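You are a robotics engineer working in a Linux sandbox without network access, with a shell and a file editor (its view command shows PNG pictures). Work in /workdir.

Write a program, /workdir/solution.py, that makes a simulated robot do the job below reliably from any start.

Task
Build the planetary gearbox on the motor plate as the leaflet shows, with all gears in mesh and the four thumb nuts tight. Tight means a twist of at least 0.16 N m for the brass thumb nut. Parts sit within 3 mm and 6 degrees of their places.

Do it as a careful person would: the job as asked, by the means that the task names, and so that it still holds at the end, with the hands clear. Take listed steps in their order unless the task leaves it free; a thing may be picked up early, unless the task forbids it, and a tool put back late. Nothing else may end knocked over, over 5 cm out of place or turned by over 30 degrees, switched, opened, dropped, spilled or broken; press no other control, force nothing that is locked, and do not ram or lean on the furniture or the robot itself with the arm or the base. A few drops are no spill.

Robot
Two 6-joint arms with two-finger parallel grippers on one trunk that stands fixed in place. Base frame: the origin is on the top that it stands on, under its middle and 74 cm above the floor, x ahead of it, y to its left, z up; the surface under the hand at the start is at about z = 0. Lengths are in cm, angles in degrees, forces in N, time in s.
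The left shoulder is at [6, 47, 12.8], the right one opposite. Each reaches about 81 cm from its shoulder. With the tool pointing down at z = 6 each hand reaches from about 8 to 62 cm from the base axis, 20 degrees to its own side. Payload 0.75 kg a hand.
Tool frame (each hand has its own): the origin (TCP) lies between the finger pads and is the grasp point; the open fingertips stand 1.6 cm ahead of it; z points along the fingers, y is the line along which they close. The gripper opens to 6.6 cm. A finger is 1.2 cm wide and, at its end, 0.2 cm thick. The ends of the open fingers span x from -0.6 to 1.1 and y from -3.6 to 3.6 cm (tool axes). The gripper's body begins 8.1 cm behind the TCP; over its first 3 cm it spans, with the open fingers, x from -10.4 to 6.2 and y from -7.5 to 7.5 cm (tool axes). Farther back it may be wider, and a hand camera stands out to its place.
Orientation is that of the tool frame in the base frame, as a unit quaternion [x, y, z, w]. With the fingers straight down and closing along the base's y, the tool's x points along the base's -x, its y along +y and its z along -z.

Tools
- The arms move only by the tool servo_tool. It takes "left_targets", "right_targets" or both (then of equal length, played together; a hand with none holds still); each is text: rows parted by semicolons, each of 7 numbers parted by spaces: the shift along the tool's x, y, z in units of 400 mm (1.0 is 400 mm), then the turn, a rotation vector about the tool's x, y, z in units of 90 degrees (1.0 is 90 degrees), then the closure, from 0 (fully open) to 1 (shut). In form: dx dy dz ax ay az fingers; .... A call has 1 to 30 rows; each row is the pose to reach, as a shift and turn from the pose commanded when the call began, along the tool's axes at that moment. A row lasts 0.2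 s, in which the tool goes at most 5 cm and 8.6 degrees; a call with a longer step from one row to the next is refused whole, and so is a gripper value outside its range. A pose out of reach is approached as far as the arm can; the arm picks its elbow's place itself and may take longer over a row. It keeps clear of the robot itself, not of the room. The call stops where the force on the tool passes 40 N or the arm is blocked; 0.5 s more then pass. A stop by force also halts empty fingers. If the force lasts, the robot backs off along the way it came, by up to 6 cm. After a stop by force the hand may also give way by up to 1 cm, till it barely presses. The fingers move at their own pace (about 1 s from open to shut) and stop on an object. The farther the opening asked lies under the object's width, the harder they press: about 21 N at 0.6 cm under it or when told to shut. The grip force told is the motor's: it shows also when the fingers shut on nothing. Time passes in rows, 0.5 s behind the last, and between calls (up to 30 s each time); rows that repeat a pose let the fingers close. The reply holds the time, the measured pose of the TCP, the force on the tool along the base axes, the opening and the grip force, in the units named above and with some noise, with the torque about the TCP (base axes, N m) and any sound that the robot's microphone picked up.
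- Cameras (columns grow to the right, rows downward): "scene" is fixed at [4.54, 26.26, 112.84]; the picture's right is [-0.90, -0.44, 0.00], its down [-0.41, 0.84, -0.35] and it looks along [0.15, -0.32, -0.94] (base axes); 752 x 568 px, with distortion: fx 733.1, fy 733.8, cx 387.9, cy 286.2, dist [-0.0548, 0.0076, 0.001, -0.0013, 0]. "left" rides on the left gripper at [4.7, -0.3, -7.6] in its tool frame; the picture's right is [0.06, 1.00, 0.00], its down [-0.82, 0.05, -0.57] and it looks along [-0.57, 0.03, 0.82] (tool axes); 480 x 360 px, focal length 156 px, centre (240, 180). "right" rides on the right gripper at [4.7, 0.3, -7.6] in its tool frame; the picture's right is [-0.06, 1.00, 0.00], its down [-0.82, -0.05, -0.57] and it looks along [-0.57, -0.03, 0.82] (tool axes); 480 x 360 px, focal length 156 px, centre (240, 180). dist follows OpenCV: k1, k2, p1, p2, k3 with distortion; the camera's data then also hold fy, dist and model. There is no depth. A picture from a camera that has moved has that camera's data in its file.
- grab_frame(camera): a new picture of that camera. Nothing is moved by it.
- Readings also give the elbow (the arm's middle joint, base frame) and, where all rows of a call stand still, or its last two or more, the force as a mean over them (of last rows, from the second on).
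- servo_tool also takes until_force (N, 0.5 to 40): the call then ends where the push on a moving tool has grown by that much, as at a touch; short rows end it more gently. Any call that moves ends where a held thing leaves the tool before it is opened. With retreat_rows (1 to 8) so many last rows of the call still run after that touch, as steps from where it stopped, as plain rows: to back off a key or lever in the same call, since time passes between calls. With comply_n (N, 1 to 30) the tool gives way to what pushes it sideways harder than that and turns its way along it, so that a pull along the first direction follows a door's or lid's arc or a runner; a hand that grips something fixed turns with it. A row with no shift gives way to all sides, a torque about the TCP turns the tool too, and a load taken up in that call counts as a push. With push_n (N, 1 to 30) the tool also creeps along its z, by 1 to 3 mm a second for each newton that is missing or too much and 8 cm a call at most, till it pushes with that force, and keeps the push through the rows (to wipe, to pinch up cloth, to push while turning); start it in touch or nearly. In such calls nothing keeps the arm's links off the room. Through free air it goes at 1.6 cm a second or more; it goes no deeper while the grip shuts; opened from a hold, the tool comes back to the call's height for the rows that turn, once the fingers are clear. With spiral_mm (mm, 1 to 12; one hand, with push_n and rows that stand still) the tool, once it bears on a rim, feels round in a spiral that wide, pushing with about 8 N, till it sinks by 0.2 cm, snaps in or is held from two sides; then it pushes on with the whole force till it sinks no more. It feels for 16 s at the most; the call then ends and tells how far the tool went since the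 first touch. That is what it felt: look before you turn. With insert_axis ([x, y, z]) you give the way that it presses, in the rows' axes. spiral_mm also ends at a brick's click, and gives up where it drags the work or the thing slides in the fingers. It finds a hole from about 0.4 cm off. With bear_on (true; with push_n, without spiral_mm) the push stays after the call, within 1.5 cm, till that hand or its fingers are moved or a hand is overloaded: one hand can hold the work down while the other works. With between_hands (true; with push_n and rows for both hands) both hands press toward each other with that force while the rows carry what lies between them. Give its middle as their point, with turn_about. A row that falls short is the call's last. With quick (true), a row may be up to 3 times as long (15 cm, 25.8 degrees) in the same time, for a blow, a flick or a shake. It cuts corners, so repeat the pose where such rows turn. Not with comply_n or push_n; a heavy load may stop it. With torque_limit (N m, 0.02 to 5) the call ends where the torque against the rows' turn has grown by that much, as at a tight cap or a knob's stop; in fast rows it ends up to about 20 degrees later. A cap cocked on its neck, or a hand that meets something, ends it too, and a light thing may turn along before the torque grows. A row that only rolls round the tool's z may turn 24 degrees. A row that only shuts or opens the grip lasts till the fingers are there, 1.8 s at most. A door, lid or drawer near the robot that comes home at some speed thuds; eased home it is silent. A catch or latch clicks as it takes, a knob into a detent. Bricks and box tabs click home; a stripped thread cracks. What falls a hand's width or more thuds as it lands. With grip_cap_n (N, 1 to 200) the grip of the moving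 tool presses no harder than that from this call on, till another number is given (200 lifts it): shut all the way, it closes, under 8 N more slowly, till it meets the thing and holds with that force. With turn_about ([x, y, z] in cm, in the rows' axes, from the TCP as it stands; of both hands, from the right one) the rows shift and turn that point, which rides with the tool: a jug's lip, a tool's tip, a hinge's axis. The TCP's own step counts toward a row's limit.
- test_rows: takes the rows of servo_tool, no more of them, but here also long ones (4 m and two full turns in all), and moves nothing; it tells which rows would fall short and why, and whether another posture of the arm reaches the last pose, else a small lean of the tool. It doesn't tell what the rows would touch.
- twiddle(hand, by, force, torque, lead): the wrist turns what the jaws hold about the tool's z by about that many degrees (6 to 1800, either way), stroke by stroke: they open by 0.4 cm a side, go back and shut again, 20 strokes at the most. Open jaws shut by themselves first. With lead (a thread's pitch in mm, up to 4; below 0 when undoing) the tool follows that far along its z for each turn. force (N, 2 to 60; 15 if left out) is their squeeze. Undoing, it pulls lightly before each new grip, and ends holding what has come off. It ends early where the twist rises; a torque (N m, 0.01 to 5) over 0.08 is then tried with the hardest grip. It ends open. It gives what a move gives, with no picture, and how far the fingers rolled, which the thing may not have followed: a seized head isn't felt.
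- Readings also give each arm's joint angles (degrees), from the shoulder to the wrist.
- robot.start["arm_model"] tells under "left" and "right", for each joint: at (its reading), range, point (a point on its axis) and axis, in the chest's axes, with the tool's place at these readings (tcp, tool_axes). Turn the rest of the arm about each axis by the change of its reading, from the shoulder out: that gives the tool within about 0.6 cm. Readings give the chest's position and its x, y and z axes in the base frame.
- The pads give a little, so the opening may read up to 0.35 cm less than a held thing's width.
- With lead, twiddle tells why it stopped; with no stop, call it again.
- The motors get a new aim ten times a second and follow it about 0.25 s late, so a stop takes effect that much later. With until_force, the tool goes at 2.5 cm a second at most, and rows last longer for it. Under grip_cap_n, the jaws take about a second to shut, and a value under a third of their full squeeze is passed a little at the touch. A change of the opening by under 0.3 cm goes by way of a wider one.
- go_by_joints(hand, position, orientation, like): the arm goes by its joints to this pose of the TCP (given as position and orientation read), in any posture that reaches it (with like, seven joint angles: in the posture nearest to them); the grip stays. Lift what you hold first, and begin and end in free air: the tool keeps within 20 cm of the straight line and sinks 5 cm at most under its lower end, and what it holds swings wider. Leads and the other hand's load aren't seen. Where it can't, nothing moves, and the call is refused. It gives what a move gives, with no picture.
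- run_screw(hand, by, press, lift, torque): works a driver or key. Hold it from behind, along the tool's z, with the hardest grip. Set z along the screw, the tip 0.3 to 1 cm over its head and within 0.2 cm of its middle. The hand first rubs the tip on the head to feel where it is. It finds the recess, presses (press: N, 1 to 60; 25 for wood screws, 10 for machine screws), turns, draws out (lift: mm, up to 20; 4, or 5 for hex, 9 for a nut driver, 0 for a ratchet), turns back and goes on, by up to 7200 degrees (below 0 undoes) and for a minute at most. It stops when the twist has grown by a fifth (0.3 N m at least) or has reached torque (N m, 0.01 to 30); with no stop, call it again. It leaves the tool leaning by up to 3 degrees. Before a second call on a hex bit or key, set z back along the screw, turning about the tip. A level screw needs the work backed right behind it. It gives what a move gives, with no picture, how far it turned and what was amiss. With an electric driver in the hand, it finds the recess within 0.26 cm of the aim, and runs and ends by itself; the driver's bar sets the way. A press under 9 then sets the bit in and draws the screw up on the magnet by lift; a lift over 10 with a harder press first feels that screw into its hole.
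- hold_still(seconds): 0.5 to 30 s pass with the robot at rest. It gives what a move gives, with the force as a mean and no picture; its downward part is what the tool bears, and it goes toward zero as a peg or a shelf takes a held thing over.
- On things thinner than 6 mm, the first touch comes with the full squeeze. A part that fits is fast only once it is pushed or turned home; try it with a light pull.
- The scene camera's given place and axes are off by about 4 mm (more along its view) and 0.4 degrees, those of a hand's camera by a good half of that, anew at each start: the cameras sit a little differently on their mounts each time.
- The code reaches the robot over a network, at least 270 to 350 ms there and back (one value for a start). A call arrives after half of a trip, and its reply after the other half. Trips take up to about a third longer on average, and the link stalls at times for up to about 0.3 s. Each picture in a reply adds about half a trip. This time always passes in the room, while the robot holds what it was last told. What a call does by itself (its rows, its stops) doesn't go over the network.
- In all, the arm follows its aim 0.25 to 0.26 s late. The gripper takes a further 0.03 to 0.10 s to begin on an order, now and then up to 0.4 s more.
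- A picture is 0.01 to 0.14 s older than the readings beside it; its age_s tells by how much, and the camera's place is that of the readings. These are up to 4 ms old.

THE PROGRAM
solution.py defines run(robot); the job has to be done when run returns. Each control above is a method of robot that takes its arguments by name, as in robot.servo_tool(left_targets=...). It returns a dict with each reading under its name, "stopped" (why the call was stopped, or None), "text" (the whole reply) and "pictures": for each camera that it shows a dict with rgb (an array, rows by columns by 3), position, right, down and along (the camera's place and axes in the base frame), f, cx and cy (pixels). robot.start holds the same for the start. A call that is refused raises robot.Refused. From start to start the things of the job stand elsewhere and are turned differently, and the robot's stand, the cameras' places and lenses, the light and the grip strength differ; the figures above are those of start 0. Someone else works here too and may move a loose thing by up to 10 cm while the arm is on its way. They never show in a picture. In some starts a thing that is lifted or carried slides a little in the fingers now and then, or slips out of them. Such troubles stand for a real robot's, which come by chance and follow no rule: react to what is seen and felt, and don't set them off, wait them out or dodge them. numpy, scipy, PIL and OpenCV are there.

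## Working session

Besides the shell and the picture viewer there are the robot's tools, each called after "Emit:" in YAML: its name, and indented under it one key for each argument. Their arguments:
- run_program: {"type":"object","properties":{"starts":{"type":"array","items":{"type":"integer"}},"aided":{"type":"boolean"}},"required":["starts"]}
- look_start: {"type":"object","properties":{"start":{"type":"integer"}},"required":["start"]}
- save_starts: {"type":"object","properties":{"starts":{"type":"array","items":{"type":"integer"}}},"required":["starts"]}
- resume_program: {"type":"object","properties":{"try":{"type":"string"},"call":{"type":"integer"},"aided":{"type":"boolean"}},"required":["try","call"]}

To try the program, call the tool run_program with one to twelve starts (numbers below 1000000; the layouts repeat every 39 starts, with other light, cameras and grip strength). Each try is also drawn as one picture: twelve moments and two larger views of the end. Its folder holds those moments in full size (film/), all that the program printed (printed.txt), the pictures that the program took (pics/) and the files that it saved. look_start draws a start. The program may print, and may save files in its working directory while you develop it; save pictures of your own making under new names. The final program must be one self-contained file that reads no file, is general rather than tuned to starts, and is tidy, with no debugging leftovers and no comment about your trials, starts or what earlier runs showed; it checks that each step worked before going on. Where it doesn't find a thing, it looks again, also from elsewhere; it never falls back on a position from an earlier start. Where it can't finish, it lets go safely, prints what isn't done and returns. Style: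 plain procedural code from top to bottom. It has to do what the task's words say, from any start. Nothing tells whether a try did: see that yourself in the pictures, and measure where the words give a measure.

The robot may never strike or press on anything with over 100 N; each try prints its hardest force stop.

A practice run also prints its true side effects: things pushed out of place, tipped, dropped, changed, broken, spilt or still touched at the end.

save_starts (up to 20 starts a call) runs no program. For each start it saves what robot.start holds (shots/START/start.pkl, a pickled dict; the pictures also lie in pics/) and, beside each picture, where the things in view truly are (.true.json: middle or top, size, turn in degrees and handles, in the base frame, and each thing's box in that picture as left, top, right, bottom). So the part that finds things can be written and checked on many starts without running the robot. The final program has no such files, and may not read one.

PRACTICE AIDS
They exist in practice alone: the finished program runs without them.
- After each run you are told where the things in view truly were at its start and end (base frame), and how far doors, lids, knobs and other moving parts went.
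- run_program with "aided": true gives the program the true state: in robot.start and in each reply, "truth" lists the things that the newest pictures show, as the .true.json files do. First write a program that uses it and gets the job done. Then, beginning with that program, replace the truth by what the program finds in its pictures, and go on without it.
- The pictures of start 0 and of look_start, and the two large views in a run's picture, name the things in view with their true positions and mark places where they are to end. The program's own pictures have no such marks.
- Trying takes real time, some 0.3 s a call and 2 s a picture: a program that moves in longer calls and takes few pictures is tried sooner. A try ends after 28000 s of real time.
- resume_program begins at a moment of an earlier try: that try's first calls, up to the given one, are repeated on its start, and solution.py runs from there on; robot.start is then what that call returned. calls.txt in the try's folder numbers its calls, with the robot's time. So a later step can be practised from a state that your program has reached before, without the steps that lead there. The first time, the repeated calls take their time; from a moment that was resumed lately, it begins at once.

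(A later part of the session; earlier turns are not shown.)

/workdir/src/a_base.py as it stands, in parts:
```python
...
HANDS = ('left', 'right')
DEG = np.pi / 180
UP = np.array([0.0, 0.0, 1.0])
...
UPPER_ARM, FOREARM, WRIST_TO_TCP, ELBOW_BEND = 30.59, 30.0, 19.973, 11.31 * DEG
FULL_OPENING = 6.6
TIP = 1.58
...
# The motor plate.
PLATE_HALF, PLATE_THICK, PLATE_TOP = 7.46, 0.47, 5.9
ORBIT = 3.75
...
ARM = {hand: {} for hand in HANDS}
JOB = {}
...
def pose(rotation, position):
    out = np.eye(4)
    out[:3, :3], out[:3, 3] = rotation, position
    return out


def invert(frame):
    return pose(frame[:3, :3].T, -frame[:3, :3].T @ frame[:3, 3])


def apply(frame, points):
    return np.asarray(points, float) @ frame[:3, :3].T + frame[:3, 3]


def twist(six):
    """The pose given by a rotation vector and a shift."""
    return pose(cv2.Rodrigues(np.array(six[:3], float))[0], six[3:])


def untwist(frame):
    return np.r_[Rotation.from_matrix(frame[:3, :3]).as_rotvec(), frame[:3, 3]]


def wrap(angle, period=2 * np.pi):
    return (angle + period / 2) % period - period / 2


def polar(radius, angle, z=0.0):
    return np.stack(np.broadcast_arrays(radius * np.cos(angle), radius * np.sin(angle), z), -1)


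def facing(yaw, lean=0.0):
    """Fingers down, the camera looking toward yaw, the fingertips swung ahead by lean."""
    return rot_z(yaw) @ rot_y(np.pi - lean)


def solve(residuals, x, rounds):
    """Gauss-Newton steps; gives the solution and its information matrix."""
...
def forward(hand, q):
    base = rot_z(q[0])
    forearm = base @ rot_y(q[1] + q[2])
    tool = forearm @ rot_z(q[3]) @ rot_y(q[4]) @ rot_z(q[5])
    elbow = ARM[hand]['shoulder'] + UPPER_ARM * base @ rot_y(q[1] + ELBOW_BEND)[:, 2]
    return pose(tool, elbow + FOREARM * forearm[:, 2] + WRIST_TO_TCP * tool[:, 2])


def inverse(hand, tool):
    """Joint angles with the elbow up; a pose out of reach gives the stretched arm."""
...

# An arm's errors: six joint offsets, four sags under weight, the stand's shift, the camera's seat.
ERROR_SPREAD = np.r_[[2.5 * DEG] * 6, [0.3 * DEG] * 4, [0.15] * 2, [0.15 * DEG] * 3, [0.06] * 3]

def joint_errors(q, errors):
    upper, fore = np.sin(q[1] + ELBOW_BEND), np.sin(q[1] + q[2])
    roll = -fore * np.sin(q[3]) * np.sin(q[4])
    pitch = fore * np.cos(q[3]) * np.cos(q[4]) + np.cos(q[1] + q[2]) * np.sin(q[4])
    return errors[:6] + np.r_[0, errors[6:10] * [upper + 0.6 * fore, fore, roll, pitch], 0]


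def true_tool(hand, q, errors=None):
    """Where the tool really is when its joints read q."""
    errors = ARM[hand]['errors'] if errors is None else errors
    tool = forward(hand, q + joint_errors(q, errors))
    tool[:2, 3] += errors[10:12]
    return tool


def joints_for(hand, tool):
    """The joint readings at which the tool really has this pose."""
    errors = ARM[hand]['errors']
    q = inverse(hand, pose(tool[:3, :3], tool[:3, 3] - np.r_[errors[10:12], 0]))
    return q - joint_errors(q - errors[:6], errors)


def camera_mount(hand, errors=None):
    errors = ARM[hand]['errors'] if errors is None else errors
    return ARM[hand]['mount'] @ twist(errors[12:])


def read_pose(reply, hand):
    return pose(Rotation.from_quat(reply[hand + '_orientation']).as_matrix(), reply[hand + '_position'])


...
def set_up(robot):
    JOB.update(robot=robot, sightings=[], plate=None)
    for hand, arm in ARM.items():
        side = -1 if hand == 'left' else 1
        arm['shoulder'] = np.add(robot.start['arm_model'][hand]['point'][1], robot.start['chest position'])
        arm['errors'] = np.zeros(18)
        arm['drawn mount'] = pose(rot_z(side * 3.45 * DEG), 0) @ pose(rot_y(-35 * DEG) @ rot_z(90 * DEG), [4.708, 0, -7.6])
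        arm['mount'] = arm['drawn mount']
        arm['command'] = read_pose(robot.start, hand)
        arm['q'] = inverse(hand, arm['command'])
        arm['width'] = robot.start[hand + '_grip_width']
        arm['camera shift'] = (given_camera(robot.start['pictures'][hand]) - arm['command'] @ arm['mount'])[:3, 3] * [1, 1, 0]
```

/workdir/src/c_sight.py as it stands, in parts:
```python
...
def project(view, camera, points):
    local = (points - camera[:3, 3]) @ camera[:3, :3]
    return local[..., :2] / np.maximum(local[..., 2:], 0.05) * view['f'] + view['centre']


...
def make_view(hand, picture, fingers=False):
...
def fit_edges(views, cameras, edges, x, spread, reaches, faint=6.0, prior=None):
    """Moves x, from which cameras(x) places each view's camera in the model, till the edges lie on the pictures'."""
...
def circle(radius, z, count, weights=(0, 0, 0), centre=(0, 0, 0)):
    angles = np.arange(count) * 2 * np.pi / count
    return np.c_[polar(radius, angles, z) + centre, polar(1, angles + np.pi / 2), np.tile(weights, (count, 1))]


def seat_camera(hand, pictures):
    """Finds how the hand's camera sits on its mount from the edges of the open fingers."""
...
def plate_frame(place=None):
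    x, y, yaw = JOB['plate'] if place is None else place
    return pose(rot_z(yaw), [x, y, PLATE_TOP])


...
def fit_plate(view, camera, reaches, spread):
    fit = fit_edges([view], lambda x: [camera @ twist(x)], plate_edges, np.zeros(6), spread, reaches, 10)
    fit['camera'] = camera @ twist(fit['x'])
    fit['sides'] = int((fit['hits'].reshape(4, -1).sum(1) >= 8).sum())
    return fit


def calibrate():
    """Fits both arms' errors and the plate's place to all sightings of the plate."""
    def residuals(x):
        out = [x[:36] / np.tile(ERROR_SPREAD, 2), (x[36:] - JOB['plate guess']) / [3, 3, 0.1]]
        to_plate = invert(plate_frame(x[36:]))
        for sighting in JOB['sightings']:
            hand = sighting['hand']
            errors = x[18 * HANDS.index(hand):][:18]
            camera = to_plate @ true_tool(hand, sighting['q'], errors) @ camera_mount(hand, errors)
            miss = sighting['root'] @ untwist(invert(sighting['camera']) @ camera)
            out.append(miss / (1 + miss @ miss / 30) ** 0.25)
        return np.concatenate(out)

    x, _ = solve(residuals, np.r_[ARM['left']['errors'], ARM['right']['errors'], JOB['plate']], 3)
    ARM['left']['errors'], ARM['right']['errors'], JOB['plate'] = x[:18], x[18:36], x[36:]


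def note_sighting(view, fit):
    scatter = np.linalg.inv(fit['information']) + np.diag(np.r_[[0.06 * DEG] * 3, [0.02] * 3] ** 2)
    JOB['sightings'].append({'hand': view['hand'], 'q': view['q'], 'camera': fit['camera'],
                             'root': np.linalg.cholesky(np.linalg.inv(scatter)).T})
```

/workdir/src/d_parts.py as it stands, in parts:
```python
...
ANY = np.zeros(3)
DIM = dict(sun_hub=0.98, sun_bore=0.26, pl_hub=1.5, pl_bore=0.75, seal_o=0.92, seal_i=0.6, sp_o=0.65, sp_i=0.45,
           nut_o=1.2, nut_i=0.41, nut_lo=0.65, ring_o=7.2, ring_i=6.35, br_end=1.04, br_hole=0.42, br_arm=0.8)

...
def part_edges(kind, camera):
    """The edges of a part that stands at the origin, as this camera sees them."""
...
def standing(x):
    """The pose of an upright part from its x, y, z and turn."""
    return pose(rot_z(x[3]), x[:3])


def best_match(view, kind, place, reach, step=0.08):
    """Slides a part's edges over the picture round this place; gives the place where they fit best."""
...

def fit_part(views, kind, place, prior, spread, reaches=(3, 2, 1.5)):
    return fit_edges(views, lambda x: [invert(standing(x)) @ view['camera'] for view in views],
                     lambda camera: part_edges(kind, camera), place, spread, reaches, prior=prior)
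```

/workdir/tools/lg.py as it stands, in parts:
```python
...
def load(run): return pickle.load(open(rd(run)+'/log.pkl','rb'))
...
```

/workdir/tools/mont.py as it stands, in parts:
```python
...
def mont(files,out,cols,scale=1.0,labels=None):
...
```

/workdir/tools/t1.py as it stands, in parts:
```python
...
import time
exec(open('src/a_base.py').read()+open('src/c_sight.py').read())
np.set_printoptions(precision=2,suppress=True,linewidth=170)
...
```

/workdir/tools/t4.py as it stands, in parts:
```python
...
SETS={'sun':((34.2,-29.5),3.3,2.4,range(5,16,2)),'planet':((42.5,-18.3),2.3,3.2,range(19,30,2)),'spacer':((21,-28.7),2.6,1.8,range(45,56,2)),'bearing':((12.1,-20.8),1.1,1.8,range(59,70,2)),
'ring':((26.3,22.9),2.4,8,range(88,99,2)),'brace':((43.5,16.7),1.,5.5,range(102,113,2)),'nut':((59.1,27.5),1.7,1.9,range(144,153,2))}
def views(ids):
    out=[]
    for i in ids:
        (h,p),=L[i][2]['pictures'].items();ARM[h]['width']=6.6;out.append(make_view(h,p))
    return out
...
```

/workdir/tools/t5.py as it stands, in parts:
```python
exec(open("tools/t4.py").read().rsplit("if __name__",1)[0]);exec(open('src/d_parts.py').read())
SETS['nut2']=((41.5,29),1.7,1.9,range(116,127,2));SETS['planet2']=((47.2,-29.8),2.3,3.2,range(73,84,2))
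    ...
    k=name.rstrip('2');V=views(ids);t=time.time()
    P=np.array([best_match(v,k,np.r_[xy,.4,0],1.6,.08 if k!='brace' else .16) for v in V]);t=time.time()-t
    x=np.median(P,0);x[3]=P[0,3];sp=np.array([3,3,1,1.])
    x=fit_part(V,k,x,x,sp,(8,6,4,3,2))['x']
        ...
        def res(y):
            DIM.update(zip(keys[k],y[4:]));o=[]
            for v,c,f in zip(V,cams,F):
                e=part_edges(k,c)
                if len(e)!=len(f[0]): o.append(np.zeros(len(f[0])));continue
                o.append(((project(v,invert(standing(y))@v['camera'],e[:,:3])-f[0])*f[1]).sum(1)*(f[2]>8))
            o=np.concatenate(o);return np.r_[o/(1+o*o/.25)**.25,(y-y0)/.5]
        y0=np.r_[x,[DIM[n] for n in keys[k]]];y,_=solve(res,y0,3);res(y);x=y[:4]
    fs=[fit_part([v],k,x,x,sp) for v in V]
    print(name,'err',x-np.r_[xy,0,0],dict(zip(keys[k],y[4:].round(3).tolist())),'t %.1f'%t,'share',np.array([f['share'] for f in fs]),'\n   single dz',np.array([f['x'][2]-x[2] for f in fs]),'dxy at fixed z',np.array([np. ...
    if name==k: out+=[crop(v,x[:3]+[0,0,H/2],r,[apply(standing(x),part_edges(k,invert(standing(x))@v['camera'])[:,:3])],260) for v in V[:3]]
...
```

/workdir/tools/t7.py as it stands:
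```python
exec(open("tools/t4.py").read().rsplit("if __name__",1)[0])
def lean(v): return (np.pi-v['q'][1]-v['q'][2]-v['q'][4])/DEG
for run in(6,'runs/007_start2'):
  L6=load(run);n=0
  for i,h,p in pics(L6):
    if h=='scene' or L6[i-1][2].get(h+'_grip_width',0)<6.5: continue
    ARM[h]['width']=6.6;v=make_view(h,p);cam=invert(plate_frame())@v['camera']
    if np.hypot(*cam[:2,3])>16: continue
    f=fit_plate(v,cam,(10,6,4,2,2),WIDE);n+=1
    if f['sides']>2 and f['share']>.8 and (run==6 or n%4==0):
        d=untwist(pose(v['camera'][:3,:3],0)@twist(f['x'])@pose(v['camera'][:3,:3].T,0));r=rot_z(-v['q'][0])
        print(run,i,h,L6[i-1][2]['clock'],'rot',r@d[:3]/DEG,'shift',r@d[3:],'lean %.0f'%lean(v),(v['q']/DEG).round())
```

```bash
cd /workdir; python - <<'E'
s=open('src/c_sight.py').read()
a=s.index("def calibrate():");b=s.index("def note_sighting")
s=s[:a]+'''def calibrate(rounds=4):
    """Fits both arms' errors and the plate's place to all sightings of the plate."""
    def misses(x):
        to_plate, out = invert(plate_frame(x[36:])), []
        for sighting in JOB['sightings']:
            hand = sighting['hand']
            errors = x[18 * HANDS.index(hand):][:18]
            camera = to_plate @ true_tool(hand, sighting['q'], errors) @ camera_mount(hand, errors)
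            out.append(sighting['root'] @ untwist(invert(sighting['camera']) @ camera))
        return np.array(out)

    x = np.r_[ARM['left']['errors'], ARM['right']['errors'], JOB['plate']]
    prior, spread = np.r_[np.zeros(36), JOB['plate guess']], np.r_[ERROR_SPREAD, ERROR_SPREAD, 3, 3, 0.1]
    weights = 1
    for _ in range(rounds):
        x, _ = solve(lambda y: np.r_[(y - prior) / spread, (weights * misses(y)).ravel()], x, 1)
        weights = 1 / np.sqrt(1 + (misses(x) ** 2).sum(1, keepdims=True) / 30)
    ARM['left']['errors'], ARM['right']['errors'], JOB['plate'] = x[:18], x[18:36], x[36:]


'''+s[b:]
open('src/c_sight.py','w').write(s)
s=open('src/a_base.py').read()
s=s.replace("return np.r_[Rotation.from_matrix(frame[:3, :3]).as_rotvec(), frame[:3, 3]]","""m = frame[:3, :3]
    axis = np.array([m[2, 1] - m[1, 2], m[0, 2] - m[2, 0], m[1, 0] - m[0, 1]]) / 2
    sine = np.sqrt(axis @ axis) + 1e-12
    return np.concatenate([axis * np.arctan2(sine, (m.trace() - 1) / 2) / sine, frame[:3, 3]])""")
open('src/a_base.py','w').write(s)
E
rm cal2.pkl; python tools/t7.py | awk 'NR%3==1'; python - <<'E'
exec(open("tools/t4.py").read().rsplit("if __name__",1)[0])
for h in HANDS:
    e=ARM[h]['errors'];print(h,e[:6]/DEG,e[6:10]/DEG,e[10:12],e[12:15]/DEG,e[15:])
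L9=load(9);print('touch',[true_tool('right',inverse('right',read_pose(L9[i][2],'right')))[2,3].round(2) for i in (27,28,40,41)],JOB['plate'])
E
sed -i 's/np.r_\[xy,.4,0\],1.6/np.r_[xy,0.1,0],1.6/' tools/t5.py; python tools/t5.py
```

```text
6 7 right 10.0 rot [-0.17  0.26  0.02] shift [ 0.11  0.1  -0.  ] lean -0 [58. 26. 58. -0. 95. 58.]
6 13 right 16.9 rot [0.12 0.02 0.01] shift [ 0.01 -0.   -0.  ] lean -0 [55. 45. 40. -0. 96. 55.]
6 19 right 26.6 rot [0.1  0.11 0.  ] shift [ 0.07 -0.07  0.03] lean -2 [ 57.  42.  48.  -0.  92. -88.]
runs/007_start2 28 right 31.9 rot [-0.02  0.04  0.  ] shift [ 0.02  0.02 -0.03] lean -0 [58. 26. 68. -1. 86. 29.]
runs/007_start2 62 right 84.2 rot [-0.   -0.02 -0.04] shift [ 0.01 -0.02 -0.01] lean 0 [ 59.  37.  47.  -7.  96. -51.]
runs/007_start2 132 left 181.5 rot [-0.05  0.14 -0.07] shift [0.03 0.01 0.03] lean -2 [-59.  31.  63.   1.  88. -30.]
runs/007_start2 162 left 218.8 rot [-0.23  0.27  0.  ] shift [0.07 0.07 0.11] lean 4 [-66.  24.  67.  -4.  85. -54.]
runs/007_start2 186 left 258.5 rot [ 0.12 -0.26  0.26] shift [-0.05 -0.05 -0.02] lean 8 [-72.  18.  80.  24.  73. -45.]
left [-1.54  0.33 -0.84  3.89 -0.56 -1.37] [-0.09  0.02 -0.01  0.07] [-0.    0.02] [ 0.11 -0.16 -0.14] [0.05 0.08 0.03]
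right [-0.6   0.33 -0.73  1.01  0.64  2.17] [-0.05  0.03 -0.1   0.15] [ 0.   -0.02] [-0.09  0.08  0.06] [0.01 0.02 0.06]
touch [np.float64(1.67), np.float64(1.67), np.float64(1.81), np.float64(1.79)] [33.84  0.04 -0.  ]
sun err [ 0.25  0.08  0.15 -0.09] {'sun_hub': 0.931, 'sun_bore': 0.266} t 0.1 share [0.96 1.   0.96 0.98 0.96 0.86] 
   single dz [0.04 0.01 0.01 0.14 0.22 0.03] dxy at fixed z [0.01 0.01 0.03 0.04 0.02 0.01]
planet err [ 0.29 -0.03  0.11  0.05] {'pl_hub': 1.476, 'pl_bore': 0.746} t 0.1 share [0.97 0.93 0.97 0.91 0.85 0.95] 
   single dz [ 0.07 -0.07  0.02  0.1   0.06  0.14] dxy at fixed z [0.02 0.02 0.03 0.04 0.04 0.03]
spacer err [ 0.22  0.16  0.19 -0.05] {'sp_o': 0.649, 'sp_i': 0.462} t 0.1 share [1.   1.   0.9  1.   0.98 0.9 ] 
   single dz [ 0.01  0.1  -0.15 -0.05 -0.16 -0.04] dxy at fixed z [0.01 0.03 0.03 0.03 0.02 0.01]
bearing err [ 0.25  0.2   0.1  -0.06] {'seal_o': 0.913, 'seal_i': 0.6} t 0.1 share [1. 1. 1. 1. 1. 1.] 
   single dz [-0.02  0.04  0.01  0.03  0.03  0.08] dxy at fixed z [0.01 0.03 0.02 0.06 0.03 0.01]
ring err [ 0.51  0.51  0.01 -0.1 ] {'ring_o': 7.562, 'ring_i': 6.804} t 0.2 share [0.04 0.19 0.42 0.09 0.38 0.27] 
   single dz [ 0.16  0.    0.07 -0.42  0.02 -0.01] dxy at fixed z [0.28 0.03 0.17 0.34 0.05 0.2 ]
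brace err [ 0.54 -0.03  0.24  0.03] {'br_end': 1.039, 'br_hole': 0.423, 'br_arm': 0.797} t 0.8 share [0.97 0.97 0.94 0.98 0.96 1.  ] 
   single dz [-0.04 -0.05  0.03 -0.06 -0.05 -0.02] dxy at fixed z [0.   0.02 0.03 0.06 0.04 0.05]
nut err [ 0.56 -0.07  0.41 -0.1 ] {'nut_o': 1.144, 'nut_i': 0.409, 'nut_lo': 0.759} t 0.0 share [0.84 0.71 0.9  0.7  0.94] 
   single dz [-0.04  0.13  0.07 -0.29 -0.31] dxy at fixed z [0.01 0.12 0.01 0.01 0.01]
nut2 err [ 0.43 -0.09  0.28  0.07] {'nut_o': 1.156, 'nut_i': 0.411, 'nut_lo': 0.793} t 0.1 share [0.95 0.94 0.84 0.88 0.55 0.97] 
   single dz [-0.11  0.21  0.72 -0.08 -0.99 -0.6 ] dxy at fixed z [0.03 0.03 0.1  0.02 0.03 0.03]
planet2 err [ 0.28 -0.03  0.13 -0.06] {'pl_hub': 1.477, 'pl_bore': 0.749} t 0.1 share [0.99 0.91 0.91 0.78 0.91 0.91] 
   single dz [ 0.05 -0.06 -0.11  0.11  0.11  0.09] dxy at fixed z [0.01 0.01 0.03 0.04 0.01 0.03]
```

```bash
cd /workdir; rm -f view/a.png; python - <<'E'
s=open('src/a_base.py').read()
s=s.replace("""# An arm's errors: six joint offsets, four sags under weight, the stand's shift, the camera's seat.
ERROR_SPREAD = np.r_[[2.5 * DEG] * 6, [0.3 * DEG] * 4, [0.15] * 2, [0.15 * DEG] * 3, [0.06] * 3]""","""# An arm's errors: six joint offsets, four sags under weight, the stand's tilt and shift, the camera's seat.
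ERROR_SPREAD = np.r_[[2.5 * DEG] * 6, [0.2 * DEG] * 4, [0.3 * DEG] * 2, [0.15] * 2, [0.15 * DEG] * 3, [0.06] * 3]""")
s=s.replace('''def true_tool(''','''def stand(hand, errors):
    tilt, shoulder = twist(np.r_[errors[10:12], 0, errors[12:14], 0]), ARM[hand]['shoulder']
    tilt[:3, 3] += shoulder - tilt[:3, :3] @ shoulder
    return tilt


def true_tool(''')
s=s.replace("""    tool = forward(hand, q + joint_errors(q, errors))
    tool[:2, 3] += errors[10:12]
    return tool""","""    return stand(hand, errors) @ forward(hand, q + joint_errors(q, errors))""")
s=s.replace("q = inverse(hand, pose(tool[:3, :3], tool[:3, 3] - np.r_[errors[10:12], 0]))","q = inverse(hand, invert(stand(hand, errors)) @ tool)")
s=s.replace("twist(errors[12:])","twist(errors[14:])").replace("np.zeros(18)","np.zeros(len(ERROR_SPREAD))").replace("7.46, 0.47, 5.9","7.46, 0.47, 5.75")
open('src/a_base.py','w').write(s)
s=open('src/c_sight.py').read()
s=s.replace("x[36:]","x[40:]").replace("x[18 * HANDS.index(hand):][:18]","x[20 * HANDS.index(hand):][:20]").replace("np.zeros(36)","np.zeros(40)").replace("x[:18], x[18:36]","x[:20], x[20:40]")
open('src/c_sight.py','w').write(s)
E
rm cal2.pkl; python tools/t7.py | awk 'NR%3==1'; python tools/t5.py | grep err; python - <<'E'
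exec(open("tools/t4.py").read().rsplit("if __name__",1)[0])
for h in HANDS:
    e=ARM[h]['errors'];print(h,e[:6]/DEG,e[6:10]/DEG,e[10:12]/DEG,e[12:14],e[14:17]/DEG,e[17:])
L9=load(9);print('touch',[true_tool('right',inverse('right',read_pose(L9[i][2],'right')))[2,3].round(2) for i in (27,28,40,41)],JOB['plate'])
V=views(SETS['ring'][3]);out=[]
g=np.linspace(-8.5,8.5,680);X,Y=np.meshgrid(g,-g)
for v,z in((V[0],2.4),(V[5],2.4),(V[2],2.4)):
    im=cv2.remap(v['rgb'],project(v,v['camera'],np.stack([X+26.3+.2,Y+22.9,X*0+z],-1)).astype(np.float32),None,cv2.INTER_CUBIC)[...,::-1].copy()
    im=(255*(im/255.)**.6).astype(np.uint8)
    for r in(6,6.5,7,7.5): 
        for a in np.arange(0,360,45)*DEG: cv2.circle(im,(int(340+40*r*np.cos(a)),int(340-40*r*np.sin(a))),2,(0,0,255),-1)
    out.append(im)
mont(out,'view/a.png',3,.95)
E
```

```text
6 7 right 10.0 rot [-0.19  0.19  0.02] shift [ 0.08  0.12 -0.01] lean -0 [58. 26. 58. -0. 95. 58.]
6 13 right 16.9 rot [ 0.12 -0.01  0.01] shift [ 0.01 -0.    0.  ] lean -0 [55. 45. 40. -0. 96. 55.]
6 19 right 26.6 rot [0.04 0.1  0.  ] shift [ 0.08 -0.06  0.04] lean -2 [ 57.  42.  48.  -0.  92. -88.]
runs/007_start2 16 right 19.1 rot [-0.01  0.05 -0.01] shift [ 0.02 -0.    0.01] lean -0 [58. 26. 68. -0. 86. 28.]
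runs/007_start2 52 right 66.3 rot [ 0.02 -0.   -0.15] shift [ 0.   -0.01  0.02] lean 4 [ 72.  22.  75. -20.  79.  57.]
runs/007_start2 120 left 169.3 rot [-0.06 -0.05 -0.05] shift [ 0.01  0.02 -0.01] lean -1 [-59.  29.  64.   1.  88. -29.]
runs/007_start2 154 left 208.8 rot [-0.18  0.14 -0.07] shift [ 0.    0.04 -0.06] lean -1 [-46.  34.  59. -24.  88.  61.]
runs/007_start2 178 left 246.3 rot [0.15 0.1  0.01] shift [ 0.04 -0.07 -0.06] lean -3 [-72.  45.  38.  17. 100. -86.]
sun err [0.25 0.05 0.02 0.19] {'sun_hub': 0.928, 'sun_bore': 0.266} t 0.1 share [0.95 0.98 0.96 0.98 0.98 0.93] 
planet err [ 0.29 -0.05 -0.04  0.01] {'pl_hub': 1.476, 'pl_bore': 0.745} t 0.1 share [0.97 0.95 0.97 0.9  0.89 0.95] 
spacer err [ 0.21  0.14  0.09 -0.04] {'sp_o': 0.649, 'sp_i': 0.466} t 0.0 share [0.98 1.   0.87 1.   0.93 0.9 ] 
bearing err [ 0.24  0.18 -0.   -0.02] {'seal_o': 0.912, 'seal_i': 0.6} t 0.1 share [1. 1. 1. 1. 1. 1.] 
ring err [ 0.84 -0.1   0.04 -0.14] {'ring_o': 8.092, 'ring_i': 6.835} t 0.2 share [0.13 0.   0.15 0.14 0.14 0.15] 
brace err [ 0.5  -0.03 -0.04  0.03] {'br_end': 1.04, 'br_hole': 0.423, 'br_arm': 0.797} t 1.2 share [0.97 0.98 0.92 0.97 0.96 1.  ] 
nut err [ 0.52 -0.06 -0.02  0.24] {'nut_o': 1.15, 'nut_i': 0.407, 'nut_lo': 0.766} t 0.0 share [0.85 0.71 0.85 0.72 0.97] 
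nut2 err [ 0.4  -0.08 -0.02 -0.07] {'nut_o': 1.156, 'nut_i': 0.412, 'nut_lo': 0.752} t 0.1 share [0.93 0.81 0.86 0.81 0.5  0.85] 
planet2 err [ 0.28 -0.06 -0.02 -0.07] {'pl_hub': 1.477, 'pl_bore': 0.748} t 0.1 share [0.99 0.93 0.88 0.84 0.91 0.91] 
left [-1.6   0.38 -0.85  4.1  -0.58 -1.43] [-0.13 -0.07 -0.03  0.14] [-0.07  0.53] [-0.    0.05] [ 0.02  0.   -0.01] [0.01 0.05 0.02]
right [-0.6   0.42 -0.69  0.99  0.54  2.18] [-0.09  0.01 -0.08  0.18] [-0.05  0.09] [ 0.   -0.05] [-0.13  0.07  0.05] [ 0.02 -0.01  0.08]
touch [np.float64(1.58), np.float64(1.58), np.float64(1.71), np.float64(1.69)] [33.86  0.04 -0.  ]
```

View /workdir/view/a.png

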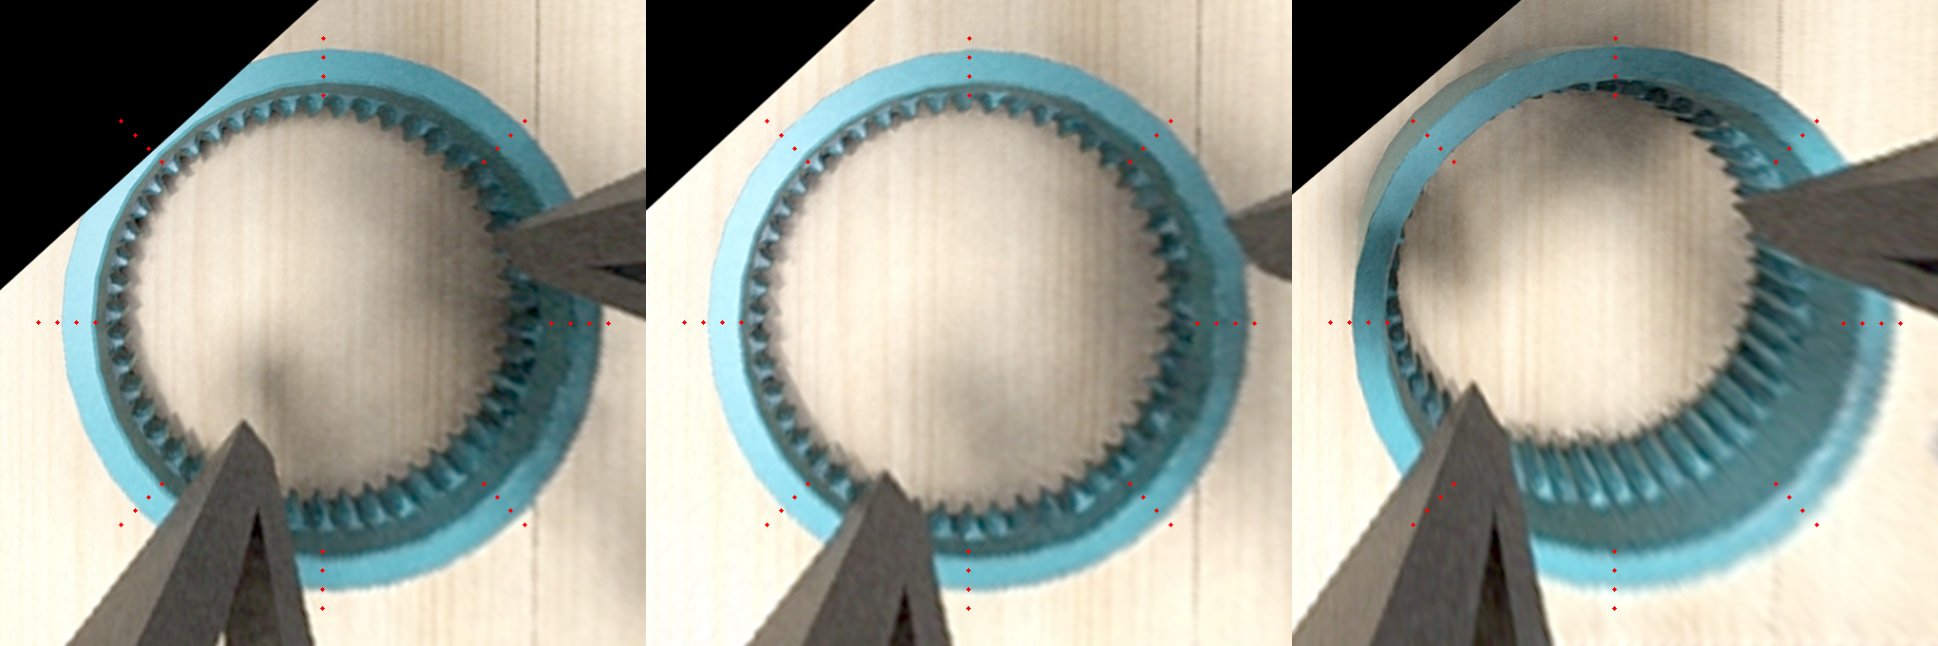

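```bash
cd /workdir; df -h . | tail -1; cat > src/b_move.py <<'E'

# ---------------------------------------------------------------- moving the arms

# How far friction holds each joint from its command after it has turned down, and up.
FRICTION_LAG = np.array([[0.15, 1.0, 0.4, 0.1, 0.3, 0.2], [-0.15, -0.3, -0.4, -0.5, -0.3, -0.2]]) * DEG
LONGEST_SPAN = 59.7


def tool_now(hand):
    return true_tool(hand, ARM[hand]['q'])


def shifted(frame, shift):
    return pose(frame[:3, :3], frame[:3, 3] + shift)


def take_readings(reply):
    for hand, arm in ARM.items():
        arm['q'] = inverse(hand, read_pose(reply, hand))
        arm['width'] = reply[hand + '_grip_width']


def play(hand, joint_rows, **options):
    """Sends rows of commanded joint angles as tool poses; False if the robot stopped short."""
    arm = ARM[hand]
    commands = [arm['command']]
    for q in joint_rows:
        start = commands[-1]
        step = untwist(invert(start) @ forward(hand, q))
        count = int(max(np.linalg.norm(step[:3]) / (8.3 * DEG), np.linalg.norm(step[3:]) / 4.8)) + 1
        commands += [start @ twist(step * (k + 1) / count) for k in range(count)]
    for first in range(1, len(commands), 20):
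        steps = [untwist(invert(arm['command']) @ command) for command in commands[first:first + 20]]
        rows = ';'.join(' '.join('%.6f' % value for value in (*step[3:] / 40, *step[:3] / (90 * DEG), arm['closure']))
                        for step in steps)
        reply = JOB['robot'].servo_tool(**{hand + '_targets': rows}, **options)
        take_readings(reply)
        if reply['stopped'] or any('out of reach' in key for key in reply):
            arm['command'] = forward(hand, arm['q'])
            return False
        arm['command'] = commands[first + len(steps) - 1]
    return True


def follow(hand, path, learn=True, rest=1, **options):
    """Takes the joints through these readings, leading each one by what its friction holds back."""
    arm = ARM[hand]
    last, command = arm['q'].copy(), inverse(hand, arm['command'])
    way, rows = np.full(6, -1), []
    for q in path:
        moving = abs(q - last) > 0.012 * DEG
        way = np.where(moving, q > last, way)
        last = np.where(moving, q, last)
        command = np.where(moving, q - arm['lag'][way, range(6)], command)
        rows.append(command)
    done = play(hand, rows + rows[-1:] * rest, **options)
    if done and learn:
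        moved = np.flatnonzero(way >= 0)
        lag, usual = (arm['q'] - command)[moved], FRICTION_LAG[way[moved], moved]
        arm['lag'][way[moved], moved] = np.clip(lag, usual - 1.2 * DEG, usual + 1.2 * DEG)
    return done


def glide(hand, goal, step=1.0, **options):
    """Moves the tool in a straight line to a pose nearby."""
    arm, start = ARM[hand], tool_now(hand)
    way = untwist(invert(start) @ goal)
    count = int(max(np.linalg.norm(way[3:]) / step, np.linalg.norm(way[:3]) / (6 * DEG))) + 1
    return follow(hand, [joints_for(hand, start @ twist(way * (k + 1) / count)) for k in range(count)], **options)


def fine_joints(hand, point):
    """Joint turns per cm of shift of a point of the tool, by the waist, the shoulder and the wrist's pitch alone."""
    q = ARM[hand]['q']
    slopes = np.stack([apply(true_tool(hand, q + np.eye(6)[k] * 1e-4), point) - apply(true_tool(hand, q), point)
                       for k in (0, 1, 4)], 1) / 1e-4
    return np.eye(6)[:, [0, 1, 4]] @ np.linalg.inv(slopes)


def settle(hand, point, goal, within=0.03, tries=6):
    """Brings a point of the tool to a place a few mm away, by small steps checked against the readings."""
    for _ in range(tries):
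        miss = goal - apply(tool_now(hand), point)
        if np.hypot(*miss[:2]) < within and abs(miss[2]) < 2 * within:
            return True
        turn = fine_joints(hand, point) @ miss
        turn[abs(turn) * [50, 25, 0, 0, 20, 0] < within / 2] = 0
        follow(hand, [ARM[hand]['q'] + turn])
    return False


def set_opening(hand, opening):
    arm = ARM[hand]
    arm['closure'] = float(np.clip(1 - opening / FULL_OPENING, 0, 1))
    return play(hand, [inverse(hand, arm['command'])] * 3)


def stance(hand, tool):
    """A pose as heading and distance from the shoulder, height, yaw from that heading, and lean."""
    x, y = tool[:2, 3] - ARM[hand]['shoulder'][:2]
    heading, yaw = np.arctan2(y, x), np.arctan2(-tool[0, 1], tool[1, 1])
    return np.array([heading, np.hypot(x, y), tool[2, 3], wrap(yaw - heading), np.arctan2(tool[2, 0], tool[2, 2]) * -1 % (2 * np.pi) - np.pi])


def stance_pose(hand, values):
    heading, distance, z, yaw, lean = values
    return pose(facing(heading + yaw, lean), ARM[hand]['shoulder'] * [1, 1, 0] + polar(distance, heading, z))


def span(hand, tool):
    """How far the wrist has to be from the shoulder."""
    return np.linalg.norm(tool[:3, 3] - WRIST_TO_TCP * tool[:3, 2] - ARM[hand]['shoulder'])


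def route(hand, start, goal, height, farthest):
    """Up to a height, round the shoulder no farther out than given, and down."""
    ends = [stance(hand, start), stance(hand, goal)]
    raised = [np.array([e[0], min(e[1], farthest), max(e[2], height), e[3], e[4]]) for e in ends]
    corners, path = [ends[0], *raised, ends[1]], []
    for a, b in zip(corners, corners[1:]):
        change = abs(b - a)
        count = int(np.ceil(max(np.hypot(change[0] * max(a[1], b[1]), np.hypot(change[1], change[2])) / 3.5,
                                np.hypot((b - a)[[0, 3]].sum(), change[4]) / (7.5 * DEG))))
        for values in np.linspace(a, b, count + 1)[1:]:
            while span(hand, stance_pose(hand, values)) > LONGEST_SPAN + 0.2 and values[1] > 30:
                values[1] -= 0.1
            path.append(stance_pose(hand, values))
    return path[:-1] + [goal]


def travel(hand, goal, height=16):
    return follow(hand, [joints_for(hand, tool) for tool in route(hand, tool_now(hand), goal, height, 70)])


def look(hand):
    return make_view(hand, JOB['robot'].grab_frame(camera=hand)['pictures'][hand])

E
python - <<'E'
s=open('src/a_base.py').read()
s=s.replace("""        arm['width'] = robot""","""        arm['lag'], arm['closure'], arm['held'] = FRICTION_LAG.copy(), 0.0, None
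        arm['width'] = robot""")
open('src/a_base.py','w').write(s)
s=open('src/d_parts.py').read()
s=s.replace("sun_hub=0.98","sun_hub=0.94").replace("pl_hub=1.5","pl_hub=1.48").replace("seal_o=0.92","seal_o=0.912").replace("sp_i=0.45","sp_i=0.46").replace("nut_o=1.2, nut_i=0.41, nut_lo=0.65, ring_o=7.2, ring_i=6.35","nut_o=1.16, nut_i=0.41, nut_lo=0.72, ring_o=7.12, ring_i=6.27")
s=s.replace("""def fit_part(views, kind, place, prior, spread, reaches=(3, 2, 1.5)):
""","""def fit_part(views, kind, place, prior, spread, reaches=(3, 2, 1.5)):
    spread = np.r_[spread, 0.2 if kind == 'brace' else 1e-4]
""")
open('src/d_parts.py','w').write(s)
E
sed -i 's/sp=np.array(\[3,3,1,1.\])/sp=np.array([3,3,1.])/; s/sp\*\[1,1,1e-3,1\]/sp*[1,1,1e-3]/; s/(y-y0)\/.5\]/(y-y0)\/np.r_[.5,.5,.5,.001,[.5]*(len(y)-4)]]/' tools/t5.py; sed -i "s/^exec(open('src\/a_base.py').read()+/exec(open('src\/a_base.py').read()+open('src\/b_move.py').read()+/" tools/t1.py; python tools/t5.py | grep -A1 -E "^ring"
cat > src/z_dev.py <<'E'

import pickle, traceback, time
LOG = []
OUT = open('trace.txt', 'a')
np.set_printoptions(precision=2, suppress=True, linewidth=200)
def say(*a): print('%4d' % (len(LOG) - 1), *a, file=OUT, flush=True)
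class Spy:
    def __init__(s, robot): s.r = robot; s.start = robot.start; s.Refused = robot.Refused; s.truth = robot.start.get('truth'); LOG.append(('start', {}, robot.start))
    def __getattr__(s, name):
        def f(**k):
            r = getattr(s.r, name)(**k)
            LOG.append((name, k, r, {h: {n: (v.copy() if hasattr(v, 'copy') else v) for n, v in ARM[h].items()} for h in HANDS}, JOB.get('plate')))
            if r.get('truth'): s.truth = r['truth']
            if 'clock' in r: s.last = r
            odd = {a: b for a, b in r.items() if not a.startswith(('left_', 'right_', 'chest', 'text', 'truth', 'pictures', 'clock', 'left joints', 'right joints', 'stopped', 'taken', 'stops so'))}
            if r['stopped'] or odd: say('!!', name, r['stopped'], odd)
            return r
        return f
def true_near(name, xy):
    T = [t for t in JOB['robot'].truth if name in t['name']]
    if not T: return None
    t = min(T, key=lambda t: np.hypot(*(np.array(t['centre'][:2]) - xy[:2])))
    return t['centre'], t['yaw'], t['tilt'], t['foot_top_z']
def force(h): return JOB['robot'].last[h + '_wrist_force']
def run(robot):
    try: main(Spy(robot))
    except Exception: say(traceback.format_exc()); print(traceback.format_exc())
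    finally: pickle.dump(LOG, open('log.pkl', 'wb'))
E
cat > exp/e5.py <<'E'
WIDE = np.r_[[.08] * 3, [1.5] * 3]
GRASP = {'sun': (1.8, .3, 2.0), 'bearing': (.2, .3, 2.2), 'planet': (1.38, .3, 3.0), 'spacer': (1.5, .3, 1.3), 'nut': (.7, 0, 2.4)}
def see_plate(h, reaches=(4, 2, 2), note=True):
    v = look(h); f = fit_plate(v, invert(plate_frame()) @ v['camera'], reaches, WIDE)
    say('plate', f['x'] * [57, 57, 57, 1, 1, 1], f['sides'], round(f['share'], 2))
    if note: note_sighting(v, f); calibrate()
    return v, f
def learn(h):
    c = np.r_[JOB['plate'][:2], 0]; az = np.arctan2(*(c - ARM[h]['shoulder'])[1::-1])
    for k, (back, z, roll, lean) in enumerate(((3, 19, 0, 0), (2, 16, 70, 0), (2, 16, -70, 0), (6, 16, 0, 20), (2, 15.5, 0, 0))):
        travel(h, pose(facing(az + roll * DEG, lean * DEG), c + polar(-back, az, z)))
        see_plate(h, (30, 20, 12, 6, 3, 2, 2) if k == 0 else (14, 8, 4, 2, 2))
    say(h, ARM[h]['errors'][:6] / DEG, JOB['plate'])
def grasp_pose(kind, place, yaw, lean):
    tip, x, w = GRASP[kind]; R = facing(yaw, lean)
    return pose(R, place[:3] + UP * tip - R @ [x, 0, TIP])
def in_hand(h, v, kind, grip, spread):
    m = camera_mount(h)
    f = fit_edges([v], lambda x: [invert(grip @ twist(x)) @ m], lambda c: part_edges(kind, c), np.zeros(6), spread, (5, 3, 2, 1.5))
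    say('in hand', f['x'] * [57, 57, 57, 1, 1, 1], round(f['share'], 2), 'w', ARM[h]['width'])
    return grip @ twist(f['x'])
def pick(h, kind, xy, roll=0, lean=0):
    place = np.r_[xy, 0, 0]; yaw = np.arctan2(*(place[:3] - ARM[h]['shoulder'])[1::-1]) + roll
    ARM[h]['closure'] = 1 - (GRASP[kind][2] + 1.6) / 6.6
    travel(h, shifted(grasp_pose(kind, place, yaw, lean), UP * 5))
    V = [look(h)]; place = best_match(V[0], kind, place, 1.5); prior = place.copy()
    f = fit_part(V, kind, place, prior, [1, 1, .2]); place = f['x']; say(kind, place[:3], f['share'])
    glide(h, shifted(grasp_pose(kind, place, yaw, lean), UP * .25))
    V.append(look(h)); f = fit_part(V, kind, place, prior, [1, 1, .2]); place = f['x']
    g = grasp_pose(kind, place, yaw, lean); say(kind, place[:3], f['share'], 'miss', tool_now(h)[:3, 3] - g[:3, 3])
    n = len(LOG); ok = settle(h, [0, 0, 0], g[:3, 3], .06); say('settled', ok, len(LOG) - n, tool_now(h)[:3, 3] - g[:3, 3])
    set_opening(h, 0); say('closed', ARM[h]['width'], tool_now(h)[:3, 3] - g[:3, 3], force(h))
    grip = invert(tool_now(h)) @ standing(np.r_[place[:3], yaw]); grip[1, 3] = 0
    in_hand(h, look(h), kind, grip, np.r_[[2 * DEG] * 2, 1e-4, .3, .3, .3])
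    glide(h, shifted(tool_now(h), UP * 3))
    grip = in_hand(h, look(h), kind, grip, np.r_[[1 * DEG] * 2, 1e-4, .3, .3, .05])
    t = tool_now(h) @ grip; say('lifted', t[:3, 3], true_near(kind, t[:3, 3]), grip[:3, 3])
    return grip, lean
def insert(h, kind, grip, lean, xy, top, seat, yaw, off=(0, 0)):
    R = facing(yaw, lean); pt = grip[:3, 3]
    spot = lambda z: apply(plate_frame(), [*xy, z])
    travel(h, pose(R, spot(max(top, 0) + 1.5) - R @ pt), 16)
    glide(h, pose(R, spot(top + .5) - R @ pt))
    v, f = see_plate(h)
    grip = in_hand(h, v, kind, grip, np.r_[[1 * DEG] * 2, 1e-4, .3, .3, .05]); pt = grip[:3, 3]
    now = lambda: apply(invert(plate_frame()) @ tool_now(h), pt) - [*xy, 0]
    for k in range(6):
        say('  at', now(), ARM[h]['lag'].ravel() / DEG)
        if settle(h, pt, spot(top + .25) + [*off, 0], .03, 1): break
    say('truth', true_near(kind, spot(0)), spot(now()[2]))
    for dz in (0, -.2, -.4, -.6):
        follow(h, [ARM[h]['q'] + fine_joints(h, pt) @ (UP * (top + dz - now()[2]))], learn=False); say('  down', top + dz, now(), force(h))
    if now()[2] > top - .35: look(h); return False
    z = now()[2]; base = tool_now(h)
    for zz in list(np.arange(z - 1, seat + .6, -1.)) + [seat + .4, seat + .2, seat, seat - .2, seat - .4]:
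        glide(h, shifted(base, UP * (zz - z)), learn=False); say('  down %.2f' % zz, now(), force(h))
        if now()[2] - zz > .4: break
    in_hand(h, look(h), kind, grip, np.r_[[3 * DEG] * 2, 1e-4, .3, .3, .3]); say('truth', true_near(kind, spot(0)))
    set_opening(h, GRASP[kind][2] + .8); say('open', now())
    t = tool_now(h); glide(h, shifted(t, UP * (14.3 - t[2, 3]))); say('up', now()); look(h); say('truth', true_near(kind, spot(0)))
    return True
def main(robot):
    set_up(robot); h = 'right'
    JOB['plate'] = JOB['plate guess'] = np.array([34., 0, 0])
    travel('left', pose(facing(0), [28, 47, 26]), 26)
    seat_camera(h, [robot.start['pictures'][h]]); learn(h)
    P = 2.652
    g, l = pick(h, 'sun', (34.2, -29.5))
    if not insert(h, 'sun', g, l, (0, 0), 2.4, .2, 90 * DEG): return
    g, l = pick(h, 'bearing', (12.1, -20.8))
    if not insert(h, 'bearing', g, l, (-P, -P), 5.75, .1, 45 * DEG): return
    g, l = pick(h, 'planet', (47.2, -29.8))
    if not insert(h, 'planet', g, l, (-P, -P), 5.75, .1, 45 * DEG): return
    g, l = pick(h, 'spacer', (21, -28.7))
    if not insert(h, 'spacer', g, l, (-P, -P), 5.75, 1.2, 45 * DEG): return
E
cat > mk.sh <<'E'
#!/bin/bash
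cd /workdir; cat src/a_base.py src/b_move.py src/c_sight.py src/d_parts.py "$@" src/z_dev.py > solution.py; python -m py_compile solution.py
E
chmod +x mk.sh; ./mk.sh exp/e5.py; python - <<'E'
exec(open("tools/t4.py").read().rsplit("if __name__",1)[0])
for y,l in((.3,.2),(2.5,-.3),(-1,0)):
    T=pose(facing(y,l),[30,-5,10]);print(stance('right',T),abs(stance_pose('right',stance('right',T))-T).max(),abs(true_tool('right',joints_for('right',T))-T).max())
E
```

```text
/dev/vda        252G  2.0G   80G   3% /
ring err [ 0.44  0.06 -0.04 -0.  ] {'ring_o': 7.149, 'ring_i': 6.307} t 0.1 share [0.85 0.89 0.82 0.86 0.87 0.98] 
   single dz [-0.01  0.01  0.03  0.01  0.01 -0.02] dxy at fixed z [0.02 0.03 0.06 0.02 0.04 0.02]
[ 1.05 48.36 10.   -0.75 -0.2 ] 0.39733866159012277 0.00010316042313007756
[ 1.05 48.36 10.    1.45  0.3 ] 0.5910404133226783 0.00013089113875963676
[ 1.05 48.36 10.   -2.05  0.  ] 3.552713678800501e-15 0.00010227324656231218
```

```bash
cd /workdir; python - <<'E'
s=open('src/b_move.py').read()
s=s.replace("np.arctan2(tool[2, 0], tool[2, 2]) * -1 % (2 * np.pi) - np.pi","np.arctan2(-tool[2, 0], -tool[2, 2])")
open('src/b_move.py','w').write(s)
E
sed -i 's/ring_o=7.12, ring_i=6.27/ring_o=7.15, ring_i=6.3/' src/d_parts.py; ./mk.sh exp/e5.py
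```

```text
(no output)
```

Emit:
run_program:
  starts: [2]
  aided: true

```text
start 2: the program ran to its end; ended at 54 s after 34 calls; force stops 0; side effects: gb sun is still touched; picture: runs/010_start2/film.png
truly, at the start (base frame, cm): sun gear middle [34.2, -29.5, 1.7], turned 80.0 degrees; planet bearing middle [27.5, -16.0, 0.6], turned -174.0 degrees; planet gear middle [10.2, 0.9, 1.2], turned 71.0 degrees; pin spacer middle [32.7, -20.0, 1.3], turned -85.0 degrees; planet bearing middle [21.1, 0.8, 0.6], turned 140.0 degrees; planet gear middle [47.2, -29.8, 1.2], turned -169.0 degrees; pin spacer middle [21.0, -28.7, 1.3], turned -6.0 degrees; planet bearing middle [12.1, -20.8, 0.6], turned 116.0 degrees; planet gear middle [12.2, -10.7, 1.2], turned 61.0 degrees; pin spacer middle [29.7, -35.8, 1.3], turned -178.0 degrees; planet bearing middle [49.1, 6.5, 0.6], turned -75.0 degrees; planet gear middle [42.5, -18.3, 1.2], turned 152.0 degrees; pin spacer middle [14.6, -24.8, 1.3], turned -14.0 degrees; ring gear middle [26.3, 22.9, 1.2], turned -89.0 degrees; cross brace middle [43.5, 16.7, 0.5], turned -178.0 degrees; brass thumb nut middle [59.1, 27.5, 0.9], turned -176.0 degrees
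truly, at the end (base frame, cm): sun gear middle [33.4, -0.3, 9.8], turned 139.0 degrees; planet bearing middle [27.5, -16.0, 0.6], turned -174.0 degrees; planet gear middle [10.2, 0.9, 1.2], turned 71.0 degrees; planet bearing middle [21.1, 0.8, 0.6], turned 140.0 degrees; planet gear middle [47.2, -29.8, 1.2], turned -169.0 degrees; pin spacer middle [21.0, -28.7, 1.3], turned -6.0 degrees; planet bearing middle [12.1, -20.8, 0.6], turned 116.0 degrees; planet gear middle [12.2, -10.7, 1.2], turned 61.0 degrees; planet bearing middle [49.1, 6.5, 0.6], turned -75.0 degrees; planet gear middle [42.5, -18.3, 1.2], turned 152.0 degrees; pin spacer middle [14.6, -24.8, 1.3], turned -14.0 degrees; ring gear middle [26.3, 22.9, 1.2], turned -89.0 degrees; cross brace middle [43.5, 16.7, 0.5], turned -178.0 degrees; brass thumb nut middle [59.1, 27.5, 0.9], turned -176.0 degrees; brass thumb nut middle [7.5, 17.1, 0.9], turned -121.0 degrees; brass thumb nut middle [41.4, 28.9, 0.9], turned 38.0 degrees
```

```bash
cd /workdir; cut -c1-200 runs/010_start2/trace.txt
```

```text
   3 plate [-0.24 -0.39  2.56 -0.35 -0.09  0.08] 4 0.99
   5 plate [ 0.16  0.58  0.46 -0.18  0.13  0.  ] 4 1.0
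   7 plate [-0.33 -0.06 -0.09  0.11 -0.1  -0.03] 4 0.99
   9 plate [-0.08  0.42  0.35 -0.2  -0.05  0.01] 4 0.93
  11 plate [-0.07  0.12  0.12 -0.06 -0.01  0.01] 4 1.0
  11 right [-0.21  0.41 -0.49  1.02  0.3   3.07] [33.56  0.31 -0.01]
  13 sun [ 34.26 -29.24   0.07] 0.9285714285714286
  15 sun [ 34.29 -29.22  -0.05] 0.8660714285714286 miss [-0.03 -0.11  0.31]
  16 settled True 1 [-0.02 -0.02  0.01]
  17 closed 1.78 [-0.13 -0.09 -0.16] [-1.9, -0.7, 0.3]
  18 in hand [ 0.37 -0.09  0.   -0.12 -0.01  0.09] 0.75 w 1.78
  20 in hand [ 0.03 -0.22  0.   -0.06 -0.02  0.01] 0.69 w 1.78
  20 lifted [ 33.98 -29.36   2.43] ([33.9, -29.6, 4.1], 80.0, 1, [2.4, 5.8]) [ 0.18 -0.02  3.21]
  23 plate [-0.05 -0.18 -0.11 -0.    0.01 -0.03] 4 0.98
  23 in hand [ 0.08 -0.19  0.   -0.02 -0.02  0.01] 0.92 w 1.78
  23   at [-0.08 -0.04  2.33] [ 0.23  1.78  0.49 -0.18  0.08  0.09  0.28 -0.6   0.04 -0.74 -0.24 -0.18]
  24   at [-0.02 -0.07  2.39] [ 0.12  2.06  0.49 -0.18  0.21  0.09  0.28 -0.6   0.04 -0.74 -0.24 -0.18]
  25   at [ 0.04 -0.02  2.75] [ 0.12  2.2   0.49 -0.18  0.78  0.09  0.26 -0.6   0.04 -0.74 -0.24 -0.18]
  26   at [ 0.07 -0.01  2.12] [ 0.12  2.2   0.49 -0.18  0.78  0.09  0.15 -0.25  0.04 -0.74 -0.24 -0.18]
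  27   at [ 0.01 -0.06  2.98] [ 0.12  1.83  0.49 -0.18  0.78  0.09  0.12 -0.25  0.04 -0.74 -0.11 -0.18]
  28   at [0.16 0.21 2.38] [ 0.12  1.83  0.49 -0.18  0.05  0.09  0.06  0.01  0.04 -0.74 -0.11 -0.18]
  29 truth ([33.5, -0.1, 10.1], 139.0, 1, [8.4, 11.8]) [33.56  0.26  8.33]
  30   down 2.4 [-0.06 -0.32  2.37] [-2.4, -5.6, 5.6]
  31   down 2.1999999999999997 [-0.07 -0.33  2.36] [2.6, 5.2, 11.7]
  32   down 2.0 [-0.07 -0.34  2.36] [0.1, 1.6, 10.9]
  33   down 1.7999999999999998 [-0.07 -0.34  2.36] [1.6, 3.5, 15.4]
```

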